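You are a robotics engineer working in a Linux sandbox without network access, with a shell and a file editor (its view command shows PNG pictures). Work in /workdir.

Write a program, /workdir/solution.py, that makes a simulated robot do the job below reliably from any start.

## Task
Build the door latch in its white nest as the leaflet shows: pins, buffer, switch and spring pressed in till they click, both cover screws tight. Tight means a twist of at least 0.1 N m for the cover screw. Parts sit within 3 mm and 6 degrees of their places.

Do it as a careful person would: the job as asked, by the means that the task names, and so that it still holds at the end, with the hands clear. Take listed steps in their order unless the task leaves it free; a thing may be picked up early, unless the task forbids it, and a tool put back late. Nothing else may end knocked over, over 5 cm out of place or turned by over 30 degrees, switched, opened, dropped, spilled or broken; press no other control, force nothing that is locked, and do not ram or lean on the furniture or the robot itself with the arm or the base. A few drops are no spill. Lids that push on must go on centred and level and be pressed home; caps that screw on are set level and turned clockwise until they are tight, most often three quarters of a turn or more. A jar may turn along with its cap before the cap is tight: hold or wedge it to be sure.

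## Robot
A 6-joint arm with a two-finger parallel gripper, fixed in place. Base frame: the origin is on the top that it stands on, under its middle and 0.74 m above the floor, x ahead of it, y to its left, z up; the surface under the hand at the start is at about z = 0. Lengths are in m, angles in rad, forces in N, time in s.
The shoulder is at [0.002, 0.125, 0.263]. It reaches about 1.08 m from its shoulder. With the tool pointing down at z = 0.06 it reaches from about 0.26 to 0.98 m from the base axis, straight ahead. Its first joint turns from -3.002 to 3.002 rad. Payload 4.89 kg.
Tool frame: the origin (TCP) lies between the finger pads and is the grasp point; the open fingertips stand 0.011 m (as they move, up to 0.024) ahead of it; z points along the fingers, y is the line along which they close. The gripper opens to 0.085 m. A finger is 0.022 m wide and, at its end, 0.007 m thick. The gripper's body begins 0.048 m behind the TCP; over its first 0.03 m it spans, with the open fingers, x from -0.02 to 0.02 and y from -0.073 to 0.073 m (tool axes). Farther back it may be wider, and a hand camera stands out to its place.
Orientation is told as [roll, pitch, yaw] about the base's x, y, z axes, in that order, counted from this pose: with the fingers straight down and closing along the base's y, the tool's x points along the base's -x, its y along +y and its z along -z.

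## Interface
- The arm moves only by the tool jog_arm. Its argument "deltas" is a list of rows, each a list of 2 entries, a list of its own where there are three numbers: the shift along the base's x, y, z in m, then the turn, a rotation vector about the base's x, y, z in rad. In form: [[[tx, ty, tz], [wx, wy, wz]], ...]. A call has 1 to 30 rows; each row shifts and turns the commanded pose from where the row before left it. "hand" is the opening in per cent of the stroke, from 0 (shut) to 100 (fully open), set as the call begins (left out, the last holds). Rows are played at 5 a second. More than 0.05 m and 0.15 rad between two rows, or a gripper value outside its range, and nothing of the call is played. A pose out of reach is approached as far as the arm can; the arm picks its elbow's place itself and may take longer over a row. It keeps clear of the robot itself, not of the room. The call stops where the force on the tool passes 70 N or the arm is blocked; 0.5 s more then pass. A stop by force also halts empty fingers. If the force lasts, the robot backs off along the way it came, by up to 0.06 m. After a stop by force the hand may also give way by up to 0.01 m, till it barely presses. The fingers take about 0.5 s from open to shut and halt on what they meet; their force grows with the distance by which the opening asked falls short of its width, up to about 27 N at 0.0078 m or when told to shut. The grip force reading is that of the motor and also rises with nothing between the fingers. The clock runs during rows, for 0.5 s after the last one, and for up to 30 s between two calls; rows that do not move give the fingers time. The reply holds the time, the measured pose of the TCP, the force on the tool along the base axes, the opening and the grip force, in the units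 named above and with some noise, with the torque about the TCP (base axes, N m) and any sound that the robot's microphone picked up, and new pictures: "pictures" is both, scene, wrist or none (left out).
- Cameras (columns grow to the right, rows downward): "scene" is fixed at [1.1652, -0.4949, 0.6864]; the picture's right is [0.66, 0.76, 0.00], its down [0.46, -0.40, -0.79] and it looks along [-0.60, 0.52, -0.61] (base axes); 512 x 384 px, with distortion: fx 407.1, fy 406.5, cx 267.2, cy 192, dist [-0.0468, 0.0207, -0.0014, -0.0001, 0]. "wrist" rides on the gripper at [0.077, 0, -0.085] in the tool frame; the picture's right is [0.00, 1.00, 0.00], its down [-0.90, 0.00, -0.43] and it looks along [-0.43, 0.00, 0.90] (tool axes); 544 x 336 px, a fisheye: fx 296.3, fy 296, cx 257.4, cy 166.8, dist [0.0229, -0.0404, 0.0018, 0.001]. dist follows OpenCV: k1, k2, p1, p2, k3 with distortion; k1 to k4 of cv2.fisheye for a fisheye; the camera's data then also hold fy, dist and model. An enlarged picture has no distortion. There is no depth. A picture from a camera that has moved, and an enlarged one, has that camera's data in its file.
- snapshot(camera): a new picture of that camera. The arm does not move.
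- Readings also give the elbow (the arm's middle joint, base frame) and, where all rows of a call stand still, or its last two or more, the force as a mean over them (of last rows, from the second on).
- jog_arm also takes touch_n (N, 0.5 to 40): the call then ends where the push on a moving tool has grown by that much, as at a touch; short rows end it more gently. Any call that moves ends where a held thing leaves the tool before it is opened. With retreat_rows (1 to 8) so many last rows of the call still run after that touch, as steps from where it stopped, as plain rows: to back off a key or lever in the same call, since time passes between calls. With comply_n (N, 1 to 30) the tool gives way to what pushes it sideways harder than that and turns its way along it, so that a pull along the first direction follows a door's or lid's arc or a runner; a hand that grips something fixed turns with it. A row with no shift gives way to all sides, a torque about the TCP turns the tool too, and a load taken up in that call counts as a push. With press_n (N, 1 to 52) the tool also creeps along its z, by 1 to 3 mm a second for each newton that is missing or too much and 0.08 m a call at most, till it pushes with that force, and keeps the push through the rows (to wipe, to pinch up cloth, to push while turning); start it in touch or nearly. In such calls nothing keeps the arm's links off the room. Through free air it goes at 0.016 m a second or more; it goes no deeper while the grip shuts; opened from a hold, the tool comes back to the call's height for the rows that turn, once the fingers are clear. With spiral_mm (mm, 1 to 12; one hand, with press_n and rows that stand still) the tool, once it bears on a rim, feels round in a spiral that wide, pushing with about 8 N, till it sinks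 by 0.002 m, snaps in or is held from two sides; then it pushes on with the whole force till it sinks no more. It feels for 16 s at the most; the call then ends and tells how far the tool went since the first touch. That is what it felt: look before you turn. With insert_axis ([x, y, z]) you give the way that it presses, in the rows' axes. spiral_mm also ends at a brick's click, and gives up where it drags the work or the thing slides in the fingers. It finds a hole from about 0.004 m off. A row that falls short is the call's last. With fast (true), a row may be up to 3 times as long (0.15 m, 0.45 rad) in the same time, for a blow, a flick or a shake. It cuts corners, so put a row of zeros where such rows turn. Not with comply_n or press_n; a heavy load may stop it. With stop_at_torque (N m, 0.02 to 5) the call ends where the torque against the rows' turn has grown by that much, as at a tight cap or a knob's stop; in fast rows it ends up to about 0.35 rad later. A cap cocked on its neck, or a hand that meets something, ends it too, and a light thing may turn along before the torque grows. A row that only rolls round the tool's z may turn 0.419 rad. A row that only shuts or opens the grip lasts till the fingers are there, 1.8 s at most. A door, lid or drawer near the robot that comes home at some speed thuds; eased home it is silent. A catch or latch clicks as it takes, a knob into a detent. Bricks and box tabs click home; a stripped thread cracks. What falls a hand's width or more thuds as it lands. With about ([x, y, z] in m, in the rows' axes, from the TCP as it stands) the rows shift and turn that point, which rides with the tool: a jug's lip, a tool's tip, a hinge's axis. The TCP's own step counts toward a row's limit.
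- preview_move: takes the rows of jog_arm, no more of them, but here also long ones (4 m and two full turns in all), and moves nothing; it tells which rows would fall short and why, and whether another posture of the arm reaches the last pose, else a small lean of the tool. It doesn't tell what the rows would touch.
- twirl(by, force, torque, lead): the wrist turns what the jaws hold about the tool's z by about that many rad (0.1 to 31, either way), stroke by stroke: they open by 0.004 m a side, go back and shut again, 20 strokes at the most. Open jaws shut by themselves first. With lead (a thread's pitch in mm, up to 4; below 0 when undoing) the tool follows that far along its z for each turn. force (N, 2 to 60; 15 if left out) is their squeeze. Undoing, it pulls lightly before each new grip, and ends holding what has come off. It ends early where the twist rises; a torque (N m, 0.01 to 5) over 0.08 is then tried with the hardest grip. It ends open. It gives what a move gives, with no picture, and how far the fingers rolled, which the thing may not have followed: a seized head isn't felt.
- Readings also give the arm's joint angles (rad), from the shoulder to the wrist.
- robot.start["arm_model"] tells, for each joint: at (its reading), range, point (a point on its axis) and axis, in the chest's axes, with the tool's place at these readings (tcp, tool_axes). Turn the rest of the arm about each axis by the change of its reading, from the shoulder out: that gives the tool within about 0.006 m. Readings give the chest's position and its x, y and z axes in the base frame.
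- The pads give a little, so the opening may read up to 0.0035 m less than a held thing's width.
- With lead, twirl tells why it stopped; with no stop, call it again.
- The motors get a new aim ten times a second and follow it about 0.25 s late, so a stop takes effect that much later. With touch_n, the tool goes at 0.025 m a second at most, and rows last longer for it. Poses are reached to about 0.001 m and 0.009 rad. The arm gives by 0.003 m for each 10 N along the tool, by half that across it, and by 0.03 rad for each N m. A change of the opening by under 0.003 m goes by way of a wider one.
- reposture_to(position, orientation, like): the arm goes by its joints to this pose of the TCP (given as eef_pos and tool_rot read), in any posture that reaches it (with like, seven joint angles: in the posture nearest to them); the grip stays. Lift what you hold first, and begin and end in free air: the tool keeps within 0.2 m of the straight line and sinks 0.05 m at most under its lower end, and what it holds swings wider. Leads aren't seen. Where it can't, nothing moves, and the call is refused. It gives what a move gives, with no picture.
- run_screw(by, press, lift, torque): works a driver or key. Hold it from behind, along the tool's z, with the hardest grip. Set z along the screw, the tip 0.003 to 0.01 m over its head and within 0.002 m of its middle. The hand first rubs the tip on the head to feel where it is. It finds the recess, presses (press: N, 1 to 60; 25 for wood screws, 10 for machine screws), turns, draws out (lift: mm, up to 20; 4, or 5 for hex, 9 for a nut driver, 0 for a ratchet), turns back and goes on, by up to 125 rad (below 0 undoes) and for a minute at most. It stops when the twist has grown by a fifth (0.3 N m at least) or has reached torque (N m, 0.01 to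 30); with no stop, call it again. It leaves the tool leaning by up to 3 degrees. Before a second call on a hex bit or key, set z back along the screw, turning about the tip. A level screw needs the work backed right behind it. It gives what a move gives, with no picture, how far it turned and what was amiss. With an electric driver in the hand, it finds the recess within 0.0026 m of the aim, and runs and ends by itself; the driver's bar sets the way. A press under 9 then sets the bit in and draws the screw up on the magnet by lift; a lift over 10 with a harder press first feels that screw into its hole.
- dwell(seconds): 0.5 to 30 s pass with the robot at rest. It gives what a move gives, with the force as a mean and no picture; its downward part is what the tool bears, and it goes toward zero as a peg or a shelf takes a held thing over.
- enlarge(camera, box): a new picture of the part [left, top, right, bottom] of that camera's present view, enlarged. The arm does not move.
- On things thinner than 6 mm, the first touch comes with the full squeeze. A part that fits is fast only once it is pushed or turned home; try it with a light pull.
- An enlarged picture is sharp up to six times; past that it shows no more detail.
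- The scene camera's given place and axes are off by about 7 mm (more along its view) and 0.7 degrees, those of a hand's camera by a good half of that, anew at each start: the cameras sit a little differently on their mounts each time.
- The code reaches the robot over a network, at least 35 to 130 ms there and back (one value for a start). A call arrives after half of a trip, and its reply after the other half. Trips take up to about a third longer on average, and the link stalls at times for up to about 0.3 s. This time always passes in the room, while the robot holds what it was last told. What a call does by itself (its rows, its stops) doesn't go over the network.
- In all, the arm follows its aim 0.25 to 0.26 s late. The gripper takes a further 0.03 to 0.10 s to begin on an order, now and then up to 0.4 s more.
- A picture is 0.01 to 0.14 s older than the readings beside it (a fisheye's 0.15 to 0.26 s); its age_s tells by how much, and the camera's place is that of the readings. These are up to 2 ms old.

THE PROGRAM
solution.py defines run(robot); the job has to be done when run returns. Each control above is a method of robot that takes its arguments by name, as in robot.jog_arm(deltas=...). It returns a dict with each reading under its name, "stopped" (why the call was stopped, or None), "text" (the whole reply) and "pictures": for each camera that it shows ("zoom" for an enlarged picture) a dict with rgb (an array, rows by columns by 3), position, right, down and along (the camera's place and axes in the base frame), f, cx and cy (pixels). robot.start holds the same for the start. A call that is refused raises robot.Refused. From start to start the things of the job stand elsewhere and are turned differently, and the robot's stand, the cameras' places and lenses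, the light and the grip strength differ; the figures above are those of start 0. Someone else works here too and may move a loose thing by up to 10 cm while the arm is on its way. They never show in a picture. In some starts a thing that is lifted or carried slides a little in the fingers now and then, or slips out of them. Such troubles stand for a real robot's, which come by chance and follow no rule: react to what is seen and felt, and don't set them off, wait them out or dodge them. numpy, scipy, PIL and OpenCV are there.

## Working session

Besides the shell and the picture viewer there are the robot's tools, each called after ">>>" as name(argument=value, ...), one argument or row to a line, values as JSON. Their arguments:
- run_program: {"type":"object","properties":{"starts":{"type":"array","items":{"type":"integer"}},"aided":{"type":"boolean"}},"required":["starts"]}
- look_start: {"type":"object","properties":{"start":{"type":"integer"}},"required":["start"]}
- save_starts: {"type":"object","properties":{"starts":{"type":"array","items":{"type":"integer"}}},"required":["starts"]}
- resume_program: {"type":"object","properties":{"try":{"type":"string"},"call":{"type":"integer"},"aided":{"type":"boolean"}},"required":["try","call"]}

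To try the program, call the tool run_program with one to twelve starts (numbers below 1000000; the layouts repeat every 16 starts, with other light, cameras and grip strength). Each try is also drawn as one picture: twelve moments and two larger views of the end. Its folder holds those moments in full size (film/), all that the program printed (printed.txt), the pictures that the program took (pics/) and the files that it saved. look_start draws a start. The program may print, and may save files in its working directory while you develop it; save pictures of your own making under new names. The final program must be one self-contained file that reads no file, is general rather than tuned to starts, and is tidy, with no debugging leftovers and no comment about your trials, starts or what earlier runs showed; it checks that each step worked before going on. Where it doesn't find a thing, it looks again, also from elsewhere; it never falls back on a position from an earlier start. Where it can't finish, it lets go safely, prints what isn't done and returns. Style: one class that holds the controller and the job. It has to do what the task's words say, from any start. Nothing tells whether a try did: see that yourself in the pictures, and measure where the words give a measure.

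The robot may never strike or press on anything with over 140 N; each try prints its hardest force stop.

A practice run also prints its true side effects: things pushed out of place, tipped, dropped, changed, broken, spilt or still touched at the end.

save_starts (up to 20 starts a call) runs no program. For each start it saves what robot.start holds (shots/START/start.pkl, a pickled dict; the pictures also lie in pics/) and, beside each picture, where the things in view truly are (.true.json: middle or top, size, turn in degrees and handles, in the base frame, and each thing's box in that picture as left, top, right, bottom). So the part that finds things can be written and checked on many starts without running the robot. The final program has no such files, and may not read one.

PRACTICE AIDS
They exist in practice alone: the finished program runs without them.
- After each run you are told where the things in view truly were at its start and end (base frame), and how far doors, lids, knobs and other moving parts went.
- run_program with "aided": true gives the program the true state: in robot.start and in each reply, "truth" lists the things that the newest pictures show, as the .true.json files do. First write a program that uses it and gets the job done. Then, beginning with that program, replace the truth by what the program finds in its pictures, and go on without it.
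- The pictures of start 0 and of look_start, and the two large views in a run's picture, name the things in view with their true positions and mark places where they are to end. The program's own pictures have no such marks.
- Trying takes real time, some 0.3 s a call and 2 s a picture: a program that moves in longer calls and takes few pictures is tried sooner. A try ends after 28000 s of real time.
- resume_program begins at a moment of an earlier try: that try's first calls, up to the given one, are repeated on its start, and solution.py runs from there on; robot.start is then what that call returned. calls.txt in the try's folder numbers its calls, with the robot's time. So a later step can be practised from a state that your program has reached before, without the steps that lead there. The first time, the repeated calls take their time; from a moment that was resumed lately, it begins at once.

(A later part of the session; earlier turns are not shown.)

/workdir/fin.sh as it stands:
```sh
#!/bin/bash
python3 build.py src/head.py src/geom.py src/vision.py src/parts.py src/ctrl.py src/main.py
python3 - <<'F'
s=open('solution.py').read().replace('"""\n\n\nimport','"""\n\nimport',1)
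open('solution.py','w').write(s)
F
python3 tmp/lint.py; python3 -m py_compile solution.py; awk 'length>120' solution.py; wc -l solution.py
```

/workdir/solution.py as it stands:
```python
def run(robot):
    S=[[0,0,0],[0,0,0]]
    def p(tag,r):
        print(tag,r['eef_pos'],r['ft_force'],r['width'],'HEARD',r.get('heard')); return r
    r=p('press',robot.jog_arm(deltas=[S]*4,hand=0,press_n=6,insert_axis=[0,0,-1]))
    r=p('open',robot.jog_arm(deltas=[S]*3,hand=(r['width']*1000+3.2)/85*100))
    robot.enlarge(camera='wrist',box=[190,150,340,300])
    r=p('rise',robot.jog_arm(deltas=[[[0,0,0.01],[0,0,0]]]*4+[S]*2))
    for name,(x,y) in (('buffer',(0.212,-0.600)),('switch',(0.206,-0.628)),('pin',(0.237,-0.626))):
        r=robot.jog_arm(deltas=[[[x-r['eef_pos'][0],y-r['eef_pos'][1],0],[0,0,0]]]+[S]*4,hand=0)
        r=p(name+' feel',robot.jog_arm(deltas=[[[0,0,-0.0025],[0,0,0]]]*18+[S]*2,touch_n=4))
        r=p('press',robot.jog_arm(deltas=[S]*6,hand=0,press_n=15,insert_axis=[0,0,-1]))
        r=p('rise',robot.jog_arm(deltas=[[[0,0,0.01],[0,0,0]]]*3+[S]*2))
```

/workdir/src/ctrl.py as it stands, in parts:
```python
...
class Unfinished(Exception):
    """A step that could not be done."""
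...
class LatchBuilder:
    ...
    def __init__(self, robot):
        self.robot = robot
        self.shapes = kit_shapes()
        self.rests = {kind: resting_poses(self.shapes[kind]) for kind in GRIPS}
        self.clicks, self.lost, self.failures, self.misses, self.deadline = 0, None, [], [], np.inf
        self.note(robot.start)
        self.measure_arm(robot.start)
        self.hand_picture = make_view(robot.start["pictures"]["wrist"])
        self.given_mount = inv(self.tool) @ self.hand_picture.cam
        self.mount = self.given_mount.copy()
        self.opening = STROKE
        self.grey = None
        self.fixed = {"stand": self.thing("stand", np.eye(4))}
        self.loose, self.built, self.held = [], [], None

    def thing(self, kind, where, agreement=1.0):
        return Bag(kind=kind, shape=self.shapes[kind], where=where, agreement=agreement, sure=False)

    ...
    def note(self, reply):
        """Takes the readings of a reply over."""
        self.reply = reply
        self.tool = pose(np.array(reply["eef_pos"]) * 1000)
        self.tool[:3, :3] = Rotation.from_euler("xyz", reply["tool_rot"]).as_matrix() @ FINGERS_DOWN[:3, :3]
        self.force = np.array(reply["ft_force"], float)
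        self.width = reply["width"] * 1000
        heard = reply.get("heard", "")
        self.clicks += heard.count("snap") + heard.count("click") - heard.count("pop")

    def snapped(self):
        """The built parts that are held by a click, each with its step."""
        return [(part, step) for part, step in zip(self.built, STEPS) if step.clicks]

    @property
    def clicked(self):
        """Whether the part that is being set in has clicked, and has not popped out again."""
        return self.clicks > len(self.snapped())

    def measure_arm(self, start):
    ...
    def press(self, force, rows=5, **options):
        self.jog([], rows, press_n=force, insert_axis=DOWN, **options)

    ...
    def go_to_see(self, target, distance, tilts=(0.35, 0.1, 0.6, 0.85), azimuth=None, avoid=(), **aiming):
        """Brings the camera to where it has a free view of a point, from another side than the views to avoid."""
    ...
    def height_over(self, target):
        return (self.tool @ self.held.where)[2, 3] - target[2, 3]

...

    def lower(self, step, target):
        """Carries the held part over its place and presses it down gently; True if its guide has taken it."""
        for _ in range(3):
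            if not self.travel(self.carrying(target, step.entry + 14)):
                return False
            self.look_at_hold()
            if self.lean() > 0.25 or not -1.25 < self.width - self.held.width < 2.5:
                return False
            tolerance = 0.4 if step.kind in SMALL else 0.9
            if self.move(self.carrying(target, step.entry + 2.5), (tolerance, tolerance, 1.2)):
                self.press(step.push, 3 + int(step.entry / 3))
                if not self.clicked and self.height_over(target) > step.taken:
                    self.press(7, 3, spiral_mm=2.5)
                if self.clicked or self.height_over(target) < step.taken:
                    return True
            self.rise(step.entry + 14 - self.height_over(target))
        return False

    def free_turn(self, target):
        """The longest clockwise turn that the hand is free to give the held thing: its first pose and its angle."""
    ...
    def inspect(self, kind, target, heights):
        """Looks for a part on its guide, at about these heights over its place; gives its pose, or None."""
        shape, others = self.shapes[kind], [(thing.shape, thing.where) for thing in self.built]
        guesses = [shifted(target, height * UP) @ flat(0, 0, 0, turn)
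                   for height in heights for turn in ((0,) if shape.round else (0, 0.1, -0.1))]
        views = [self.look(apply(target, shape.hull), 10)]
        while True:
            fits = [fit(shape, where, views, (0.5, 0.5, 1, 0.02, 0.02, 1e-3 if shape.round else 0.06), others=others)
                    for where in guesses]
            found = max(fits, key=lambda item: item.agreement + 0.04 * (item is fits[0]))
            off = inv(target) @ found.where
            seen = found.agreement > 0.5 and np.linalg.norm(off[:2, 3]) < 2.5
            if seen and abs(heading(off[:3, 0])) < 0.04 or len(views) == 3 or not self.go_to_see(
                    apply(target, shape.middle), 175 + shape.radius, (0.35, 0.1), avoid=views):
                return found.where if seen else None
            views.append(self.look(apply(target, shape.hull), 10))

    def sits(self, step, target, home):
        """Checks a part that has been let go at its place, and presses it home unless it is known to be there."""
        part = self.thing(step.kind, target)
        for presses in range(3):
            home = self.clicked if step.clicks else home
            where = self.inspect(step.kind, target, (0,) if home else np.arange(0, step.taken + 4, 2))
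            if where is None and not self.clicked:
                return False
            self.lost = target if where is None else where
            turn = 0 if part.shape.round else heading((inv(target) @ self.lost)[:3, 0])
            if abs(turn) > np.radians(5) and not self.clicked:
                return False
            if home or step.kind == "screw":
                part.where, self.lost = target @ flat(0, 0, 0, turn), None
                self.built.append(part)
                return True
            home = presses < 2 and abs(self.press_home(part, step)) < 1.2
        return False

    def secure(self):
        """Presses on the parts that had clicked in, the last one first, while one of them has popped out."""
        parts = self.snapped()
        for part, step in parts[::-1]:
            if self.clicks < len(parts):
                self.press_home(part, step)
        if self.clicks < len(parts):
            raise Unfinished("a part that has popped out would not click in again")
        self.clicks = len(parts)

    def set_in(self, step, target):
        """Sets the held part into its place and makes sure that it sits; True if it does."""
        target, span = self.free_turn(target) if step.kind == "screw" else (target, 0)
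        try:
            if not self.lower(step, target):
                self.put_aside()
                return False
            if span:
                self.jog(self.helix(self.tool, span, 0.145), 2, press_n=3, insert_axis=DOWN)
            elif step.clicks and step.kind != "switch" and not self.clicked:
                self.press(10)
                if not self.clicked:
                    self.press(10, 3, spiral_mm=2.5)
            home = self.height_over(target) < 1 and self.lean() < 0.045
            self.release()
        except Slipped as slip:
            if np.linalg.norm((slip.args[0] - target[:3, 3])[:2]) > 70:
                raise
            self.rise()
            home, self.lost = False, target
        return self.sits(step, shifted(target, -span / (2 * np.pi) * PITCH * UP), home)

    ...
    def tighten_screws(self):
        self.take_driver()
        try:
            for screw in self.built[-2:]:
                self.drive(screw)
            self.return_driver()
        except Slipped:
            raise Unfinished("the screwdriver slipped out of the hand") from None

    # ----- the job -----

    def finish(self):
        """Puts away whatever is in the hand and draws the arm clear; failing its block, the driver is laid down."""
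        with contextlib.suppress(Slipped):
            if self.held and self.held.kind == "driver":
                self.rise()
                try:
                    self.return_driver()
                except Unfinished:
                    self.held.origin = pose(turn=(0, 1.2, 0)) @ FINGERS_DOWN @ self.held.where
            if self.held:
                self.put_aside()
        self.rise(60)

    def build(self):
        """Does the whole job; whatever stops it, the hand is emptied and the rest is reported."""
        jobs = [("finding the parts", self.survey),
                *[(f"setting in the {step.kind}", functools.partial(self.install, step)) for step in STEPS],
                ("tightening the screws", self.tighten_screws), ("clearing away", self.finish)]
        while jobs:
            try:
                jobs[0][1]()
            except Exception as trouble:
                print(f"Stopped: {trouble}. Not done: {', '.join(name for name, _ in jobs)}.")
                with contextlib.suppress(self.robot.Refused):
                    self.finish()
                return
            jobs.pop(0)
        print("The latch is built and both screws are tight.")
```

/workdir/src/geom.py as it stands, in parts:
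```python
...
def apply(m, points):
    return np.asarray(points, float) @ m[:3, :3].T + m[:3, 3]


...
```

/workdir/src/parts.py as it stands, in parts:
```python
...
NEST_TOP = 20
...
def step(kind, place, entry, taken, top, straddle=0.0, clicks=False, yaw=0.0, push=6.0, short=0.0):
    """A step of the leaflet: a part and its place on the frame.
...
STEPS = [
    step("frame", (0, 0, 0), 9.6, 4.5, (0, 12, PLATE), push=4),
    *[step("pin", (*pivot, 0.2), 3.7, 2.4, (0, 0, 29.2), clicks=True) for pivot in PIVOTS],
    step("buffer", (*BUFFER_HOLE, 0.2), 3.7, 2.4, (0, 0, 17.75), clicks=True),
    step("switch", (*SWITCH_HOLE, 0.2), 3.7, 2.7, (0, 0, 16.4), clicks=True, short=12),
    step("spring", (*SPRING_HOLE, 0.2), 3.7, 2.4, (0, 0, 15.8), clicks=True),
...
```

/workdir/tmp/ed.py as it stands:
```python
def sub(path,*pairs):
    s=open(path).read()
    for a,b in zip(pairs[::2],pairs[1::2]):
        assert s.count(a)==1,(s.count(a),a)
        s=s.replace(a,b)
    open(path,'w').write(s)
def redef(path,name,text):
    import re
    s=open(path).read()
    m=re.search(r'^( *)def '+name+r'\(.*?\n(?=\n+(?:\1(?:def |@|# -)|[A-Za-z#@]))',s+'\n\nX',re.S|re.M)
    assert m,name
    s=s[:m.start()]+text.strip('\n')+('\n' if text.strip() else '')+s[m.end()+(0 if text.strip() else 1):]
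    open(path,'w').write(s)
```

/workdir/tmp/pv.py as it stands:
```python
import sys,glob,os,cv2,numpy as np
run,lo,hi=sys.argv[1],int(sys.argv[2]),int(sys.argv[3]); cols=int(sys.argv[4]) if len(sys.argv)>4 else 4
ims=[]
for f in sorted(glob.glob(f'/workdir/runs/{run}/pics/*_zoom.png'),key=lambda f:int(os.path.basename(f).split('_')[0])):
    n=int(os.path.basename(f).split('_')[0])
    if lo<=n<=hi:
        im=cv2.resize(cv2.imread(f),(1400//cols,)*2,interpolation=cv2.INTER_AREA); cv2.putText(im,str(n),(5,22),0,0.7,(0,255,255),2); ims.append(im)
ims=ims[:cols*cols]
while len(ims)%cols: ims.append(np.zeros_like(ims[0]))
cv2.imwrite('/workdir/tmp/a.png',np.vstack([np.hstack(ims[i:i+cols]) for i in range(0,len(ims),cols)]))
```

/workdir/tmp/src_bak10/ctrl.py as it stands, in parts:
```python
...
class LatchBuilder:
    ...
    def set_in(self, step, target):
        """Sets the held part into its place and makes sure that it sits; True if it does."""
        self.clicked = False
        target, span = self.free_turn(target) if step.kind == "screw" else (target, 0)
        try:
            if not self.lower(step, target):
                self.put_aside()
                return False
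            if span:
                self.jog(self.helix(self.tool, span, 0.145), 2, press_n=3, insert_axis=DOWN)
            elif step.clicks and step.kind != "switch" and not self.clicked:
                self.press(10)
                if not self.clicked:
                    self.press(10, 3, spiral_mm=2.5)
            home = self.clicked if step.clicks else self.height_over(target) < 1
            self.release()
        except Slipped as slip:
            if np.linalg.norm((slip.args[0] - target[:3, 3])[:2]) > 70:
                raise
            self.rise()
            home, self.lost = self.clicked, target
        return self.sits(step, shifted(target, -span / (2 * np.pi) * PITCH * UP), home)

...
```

>>> resume_program(
  try="042_start104",
  call=132,
  aided=false,
)

```text
start 104: the program ran to its end; ended at 345 s after 16 calls; force stops 0; side effects: none; picture: runs/044_start104/film.png
truly, at the start (base frame, m): latch frame middle [0.348, -0.62, 0.012], turned 105.0 degrees; latch claw middle [0.161, -0.954, 0.008], turned 105.0 degrees; latch pawl middle [0.213, -0.801, 0.008], turned 175.0 degrees; release lever middle [0.311, -0.835, 0.01], turned 11.0 degrees; latch cover middle [0.136, -0.496, 0.009], turned 42.0 degrees; pivot pin middle [0.412, -0.465, 0.015], turned 10.0 degrees; pivot pin middle [0.366, -0.389, 0.015], turned -6.0 degrees; rubber buffer middle [0.186, -0.357, 0.009], turned -160.0 degrees; micro switch middle [0.454, -0.525, 0.008], turned -12.0 degrees; pawl spring middle [0.344, -0.495, 0.007], turned -155.0 degrees; cover screw middle [0.297, -0.229, 0.008], turned -15.0 degrees; cover screw middle [0.382, -0.499, 0.008], turned -35.0 degrees; electric cross screwdriver middle [0.08, -0.318,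 0.159], turned 68.0 degrees
truly, at the end (base frame, m): latch frame middle [0.229, -0.6, 0.032], turned 90.0 degrees; latch claw middle [0.161, -0.954, 0.008], turned 105.0 degrees; latch pawl middle [0.213, -0.801, 0.008], turned 175.0 degrees; release lever middle [0.311, -0.835, 0.01], turned 11.0 degrees; latch cover middle [0.136, -0.496, 0.009], turned 42.0 degrees; pivot pin middle [0.237, -0.626, 0.035], turned -66.0 degrees; pivot pin middle [0.219, -0.572, 0.035], turned -22.0 degrees; rubber buffer middle [0.212, -0.6, 0.029], turned 64.0 degrees; micro switch middle [0.21, -0.628, 0.029], turned 90.0 degrees; pawl spring middle [0.344, -0.495, 0.007], turned -155.0 degrees; cover screw middle [0.297, -0.229, 0.008], turned -15.0 degrees; tool block middle [0.079, -0.317, 0.035], turned 68.0 degrees; electric cross screwdriver middle [0.08, -0.318, 0.159], turned 68.0 degrees; leaflet middle [-0.137, -0.59, 0.133], turned 91.0 degrees
press [0.218, -0.6275, 0.0557] [0.2, 1.6, 5.7] 0.0219 HEARD None
open [0.218, -0.6274, 0.0558] [-0.2, -0.2, -0.4] 0.0252 HEARD pop
rise [0.2174, -0.6271, 0.0944] [-0.9, 0.1, 0.2] 0.0252 HEARD None
buffer feel [0.2111, -0.6009, 0.0622] [0.4, 0.6, 0.6] 0.0001 HEARD snap
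press [0.2108, -0.6017, 0.062] [-1.6, 2.2, 12.1] 0.0001 HEARD None
rise [0.2095, -0.6012, 0.0854] [-0.4, 2.0, -0.6] 0.0001 HEARD None
switch feel [0.2073, -0.6285, 0.061] [-0.1, 0.1, -0.1] 0.0001 HEARD snap
press [0.2072, -0.6286, 0.0608] [-0.5, 4.9, 14.6] 0.0001 HEARD None
rise [0.2076, -0.6277, 0.0853] [-0.6, -0.1, -1.0] 0.0001 HEARD None
pin feel [0.2375, -0.626, 0.0734] [0.4, -0.1, -0.3] 0.0001 HEARD None
press [0.2376, -0.6266, 0.0735] [-2.6, 3.9, 15.3] 0.0001 HEARD None
rise [0.2384, -0.6248, 0.0965] [0.3, 0.0, 0.6] 0.0001 HEARD None
```

```bash
cd /workdir; python3 - <<'E'
import sys; sys.path.insert(0,'tmp')
from ed import *
p='src/ctrl.py'
sub(p,
'''        self.clicks, self.lost, self.failures, self.misses, self.deadline = 0, None, [], [], np.inf
''','''        self.clicks, self.clicked = 0, False
        self.lost, self.failures, self.misses, self.deadline = None, [], [], np.inf
''',
'''        self.clicks += heard.count("snap") + heard.count("click") - heard.count("pop")

    def snapped(self):
        """The built parts that are held by a click, each with its step."""
        return [(part, step) for part, step in zip(self.built, STEPS) if step.clicks]

    @property
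    def clicked(self):
        """Whether the part that is being set in has clicked, and has not popped out again."""
        return self.clicks > len(self.snapped())
''','''        clicks = heard.count("snap") + heard.count("click")
        self.clicks += clicks - heard.count("pop")
        self.clicked |= clicks > 0
''',
'''            if where is None and not self.clicked:
''','''            if where is None and self.clicks <= len(self.snapped()):
''',
'''    def secure(self):
''','''    def snapped(self):
        """The built parts that are held by a click, each with its step."""
        return [(part, step) for part, step in zip(self.built, STEPS) if step.clicks]

    def secure(self):
''',
'''        target, span = self.free_turn(target) if''','''        self.clicked = False
        target, span = self.free_turn(target) if''',
'''                if not self.clicked and self.height_over(target) > step.taken:
                    self.press(7, 3, spiral_mm=2.5)
                if self.clicked or self.height_over(target) < step.taken:
                    return True
''','''                if not self.taken(step, target):
                    self.press(7, 3, spiral_mm=2.5)
                if self.taken(step, target):
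                    return True
''',
'''    def lower(self, step, target):
''','''    def taken(self, step, target):
        """Whether the held part is on its guide."""
        return step.clicks and self.clicked or self.height_over(target) < step.taken

    def lower(self, step, target):
''',
'''            if abs(turn) > np.radians(5) and not self.clicked:
''','''            if abs(turn) > np.radians(5) and not (step.clicks and home):
''',
'''            raise Unfinished("the screwdriver slipped out of the hand") from None
''','''            raise Unfinished("the screwdriver slipped out of the hand") from None
        self.secure()
''')
E
./fin.sh; ls runs/042_start107/pics | grep -c zoom.png; python3 tmp/pv.py 042_start107 60 520 7;  ls runs/042_start107/pics | grep zoom.png | sed 's/_zoom.png//' | tr '\n' ' '
```

```text
undefined set()
unused {'THREAD'}
no attr set() unused methods set() unused attrs set()
['                print(f"Stopped: {trouble}. Not done: {\', \'.join(name for name, _ in jobs)}.")', '        print("The latch is built and both screws are tight.")']
2105 solution.py
118
004 006 009 011 014 016 019 021 024 027 029 032 034 037 039 042 044 070 077 085 088 090 093 103 111 113 116 118 127 138 140 143 145 156 171 180 182 185 188 202 205 207 209 211 215 219 232 234 236 249 251 254 272 274 276 278 281 291 298 309 311 313 315 325 331 333 335 344 346 348 350 365 372 375 377 384 391 398 400 402 416 423 425 427 435 442 444 446 448 464 466 468 477 486 488 490 492 500 512 514 516 529 533 575 605 609 632 651 655 663 671 673 686 690 696 701 718 768 
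```

View /workdir/tmp/a.png

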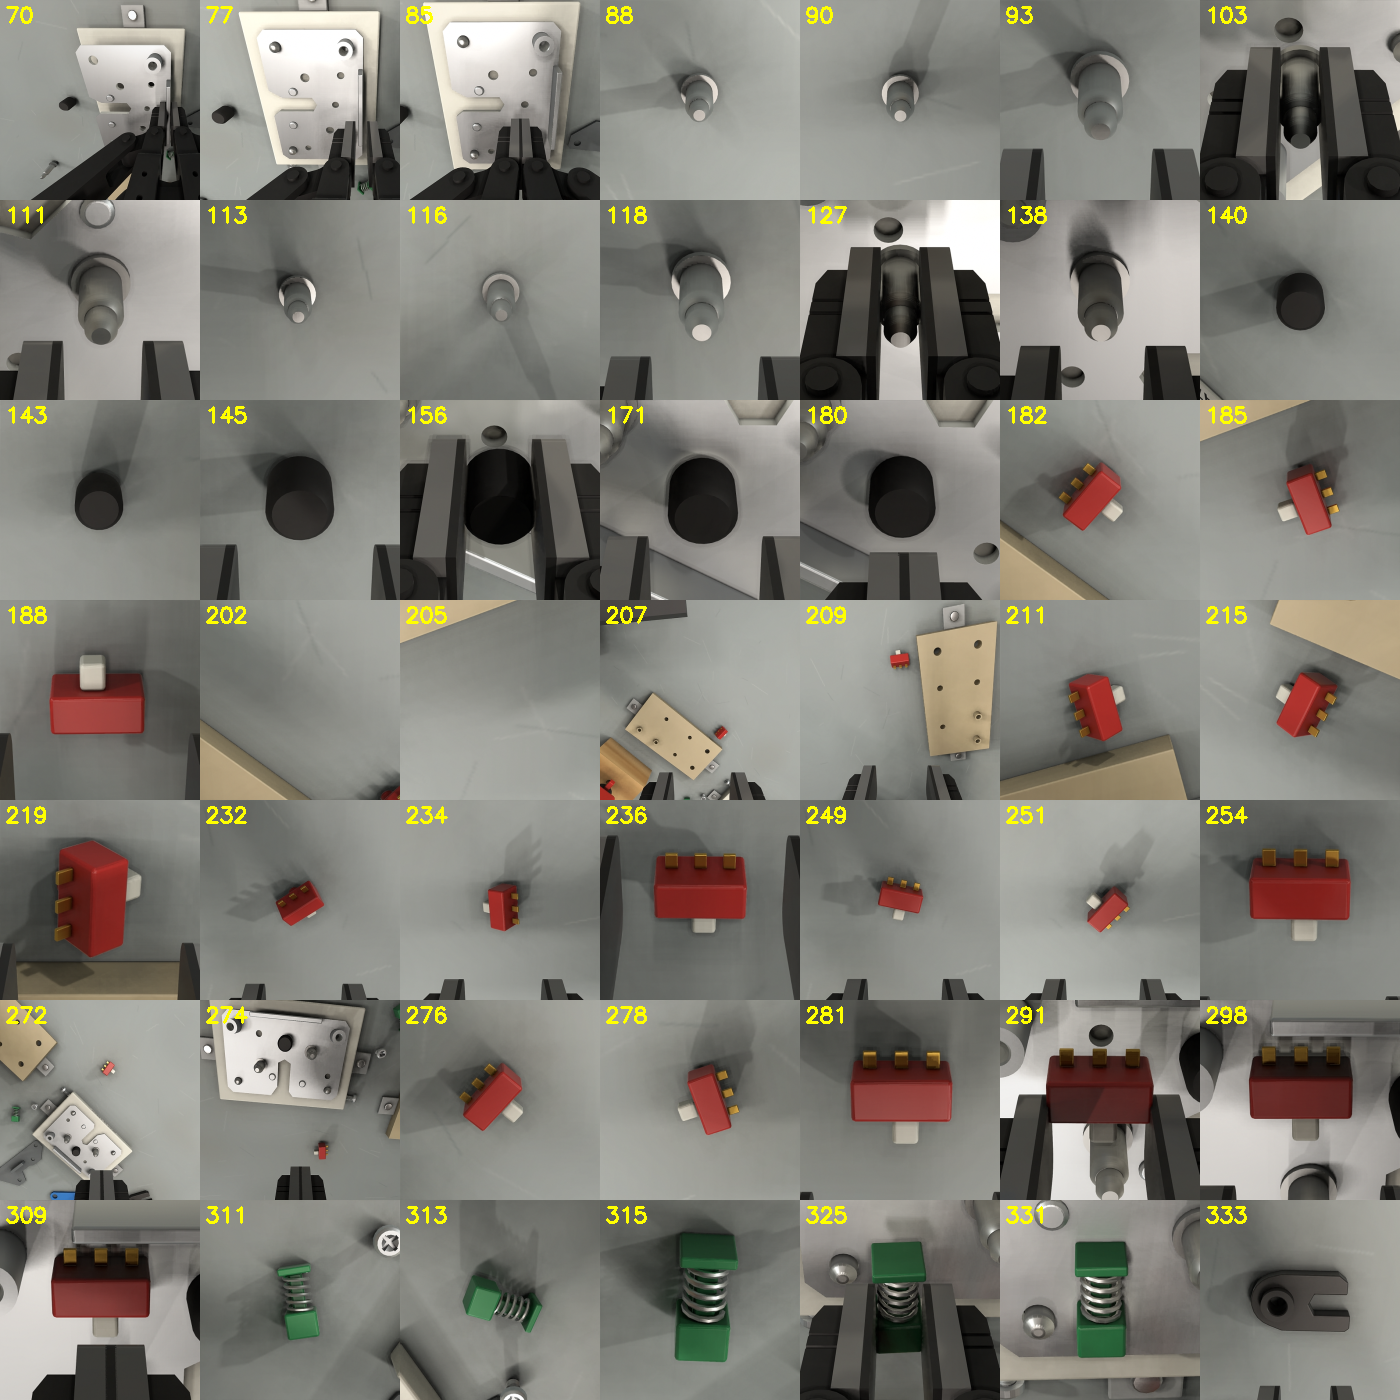

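```bash
cd /workdir; python3 tmp/pv.py 042_start107 486 800 5; awk '$1>470{printf "%s:%d%s ", $1,$2,($4=="enlarge"?"E":"")}' runs/042_start107/calls.txt | tr ' ' '\n' | grep E | tr '\n' ' '
```

```text
480:1047E 484:1053E 524:1182E 553:1276E 557:1282E 579:1339E 597:1391E 601:1397E 609:1416E 617:1432E 619:1436E 631:1462E 635:1468E 641:1476E 646:1482E 663:1513E 711:1627E 
```

View /workdir/tmp/a.png

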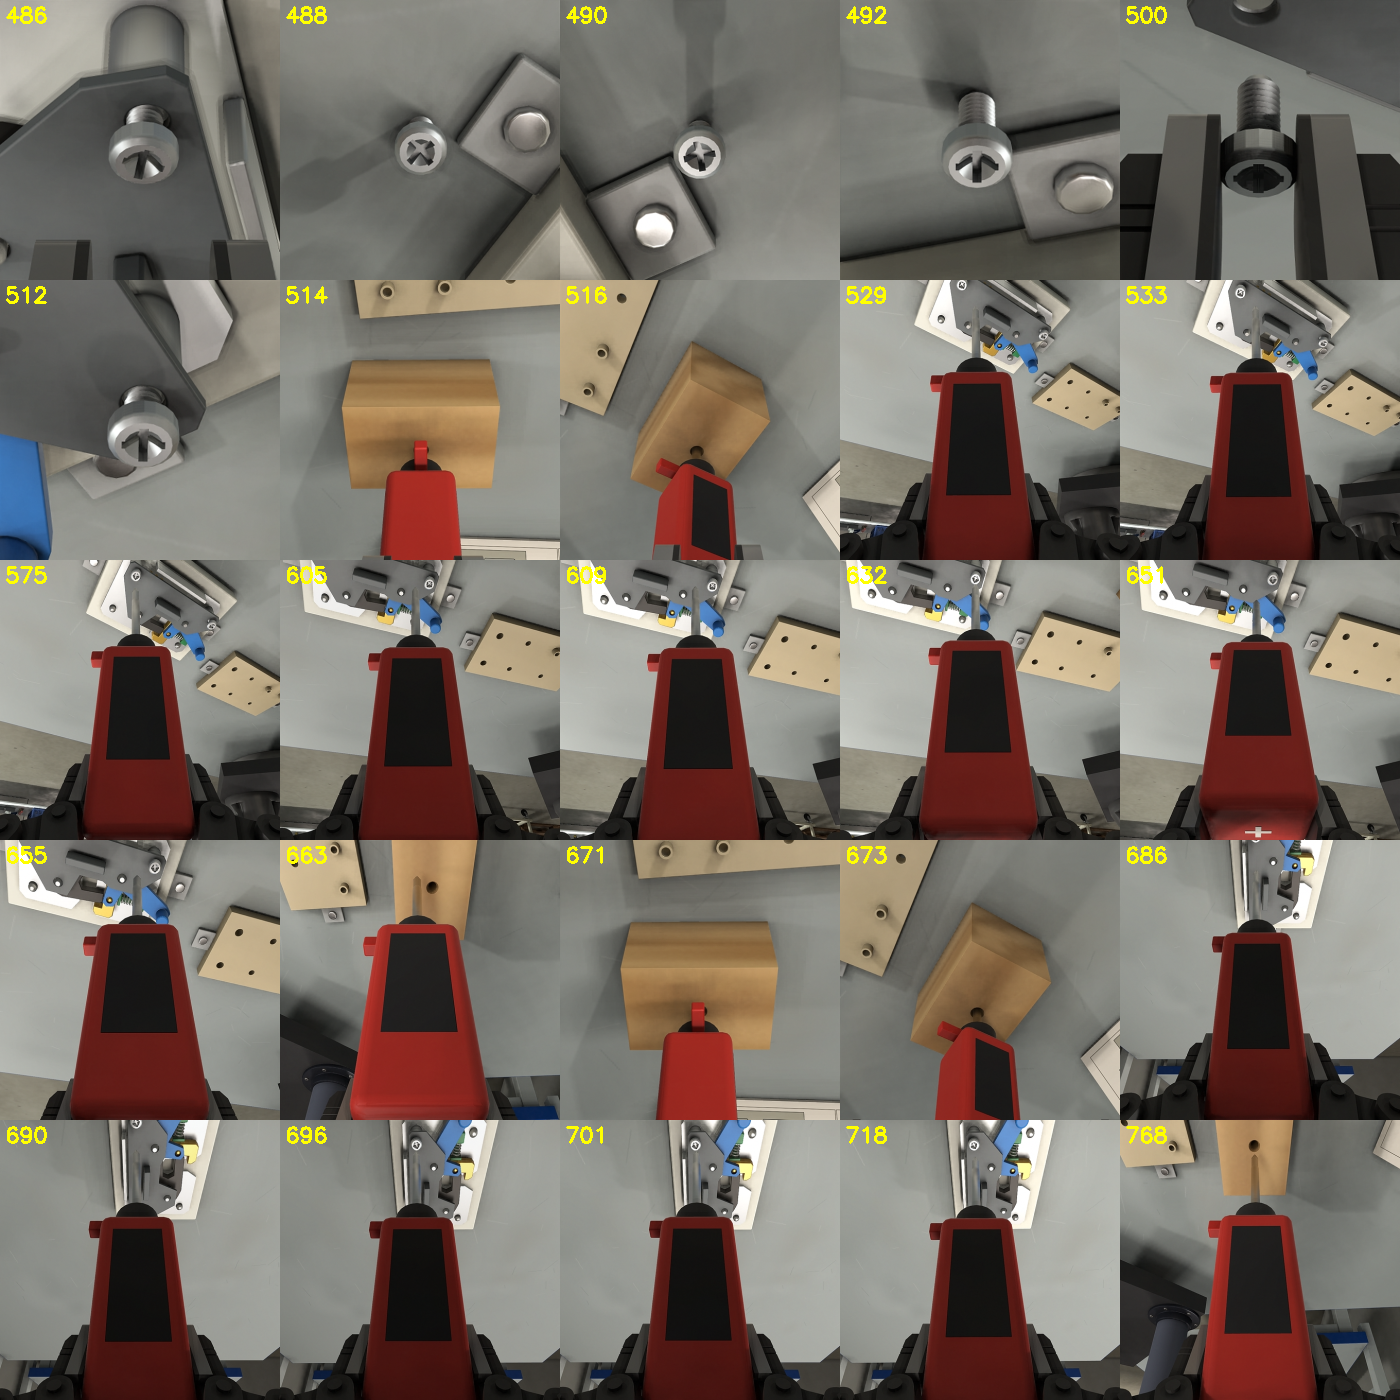

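```bash
cd /workdir; export OMP_NUM_THREADS=1 OPENBLAS_NUM_THREADS=1; python3 - <<'E'
import sys; sys.path.insert(0,'tmp')
from ed import *
p='src/ctrl.py'
sub(p,
'''            raise Unfinished("the screwdriver slipped out of the hand") from None
        self.secure()
''','''            raise Unfinished("the screwdriver slipped out of the hand") from None
''',
'''        shape, others = self.shapes[kind], [(thing.shape, thing.where) for thing in self.built]
''','''        shape, others = self.shapes[kind], [(t.shape, t.where) for t in self.built if t.where is not target]
''',
'''    def finish(self):
''','''    def check(self):
        """Makes sure that nothing has popped out, and that the cover and the screws' heads are down."""
        self.secure()
        self.go_to_see(apply(self.fixed["nest"].where, (0, 0, NEST_TOP)), 230)
        for part in self.built[-3:]:
            if self.inspect(part.kind, part.where, (0,)) is None:
                raise Unfinished(f"the {part.kind} is not seen in its place")

    def finish(self):
''',
'''                ("tightening the screws", self.tighten_screws), ("clearing away", self.finish)]
''','''                ("tightening the screws", self.tighten_screws), ("the last check", self.check),
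                ("clearing away", self.finish)]
''')
E
./fin.sh; sed -n '/def inspect/,/def set_in/p' src/ctrl.py; cp solution.py tmp/final_v2.py
```

```text
undefined set()
unused {'THREAD'}
no attr set() unused methods set() unused attrs set()
['                print(f"Stopped: {trouble}. Not done: {\', \'.join(name for name, _ in jobs)}.")', '        print("The latch is built and both screws are tight.")']
2113 solution.py
    def inspect(self, kind, target, heights):
        """Looks for a part on its guide, at about these heights over its place; gives its pose, or None."""
        shape, others = self.shapes[kind], [(t.shape, t.where) for t in self.built if t.where is not target]
        guesses = [shifted(target, height * UP) @ flat(0, 0, 0, turn)
                   for height in heights for turn in ((0,) if shape.round else (0, 0.1, -0.1))]
        views = [self.look(apply(target, shape.hull), 10)]
        while True:
            fits = [fit(shape, where, views, (0.5, 0.5, 1, 0.02, 0.02, 1e-3 if shape.round else 0.06), others=others)
                    for where in guesses]
            found = max(fits, key=lambda item: item.agreement + 0.04 * (item is fits[0]))
            off = inv(target) @ found.where
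            seen = found.agreement > 0.5 and np.linalg.norm(off[:2, 3]) < 2.5
            if seen and abs(heading(off[:3, 0])) < 0.04 or len(views) == 3 or not self.go_to_see(
                    apply(target, shape.middle), 175 + shape.radius, (0.35, 0.1), avoid=views):
                return found.where if seen else None
            views.append(self.look(apply(target, shape.hull), 10))

    def sits(self, step, target, home):
        """Checks a part that has been let go at its place, and presses it home unless it is known to be there."""
        part = self.thing(step.kind, target)
        for presses in range(3):
            home = self.clicked if step.clicks else home
            where = self.inspect(step.kind, target, (0,) if home else np.arange(0, step.taken + 4, 2))
            if where is None and self.clicks <= len(self.snapped()):
                return False
            self.lost = target if where is None else where
            turn = 0 if part.shape.round else heading((inv(target) @ self.lost)[:3, 0])
            if abs(turn) > np.radians(5) and not (step.clicks and home):
                return False
            if home or step.kind == "screw":
                part.where, self.lost = target @ flat(0, 0, 0, turn), None
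                self.built.append(part)
                return True
            home = presses < 2 and abs(self.press_home(part, step)) < 1.2
        return False

    def snapped(self):
        """The built parts that are held by a click, each with its step."""
        return [(part, step) for part, step in zip(self.built, STEPS) if step.clicks]

    def secure(self):
        """Presses on the parts that had clicked in, the last one first, while one of them has popped out."""
        parts = self.snapped()
        for part, step in parts[::-1]:
            if self.clicks < len(parts):
                self.press_home(part, step)
        if self.clicks < len(parts):
            raise Unfinished("a part that has popped out would not click in again")
        self.clicks = len(parts)

    def set_in(self, step, target):
```

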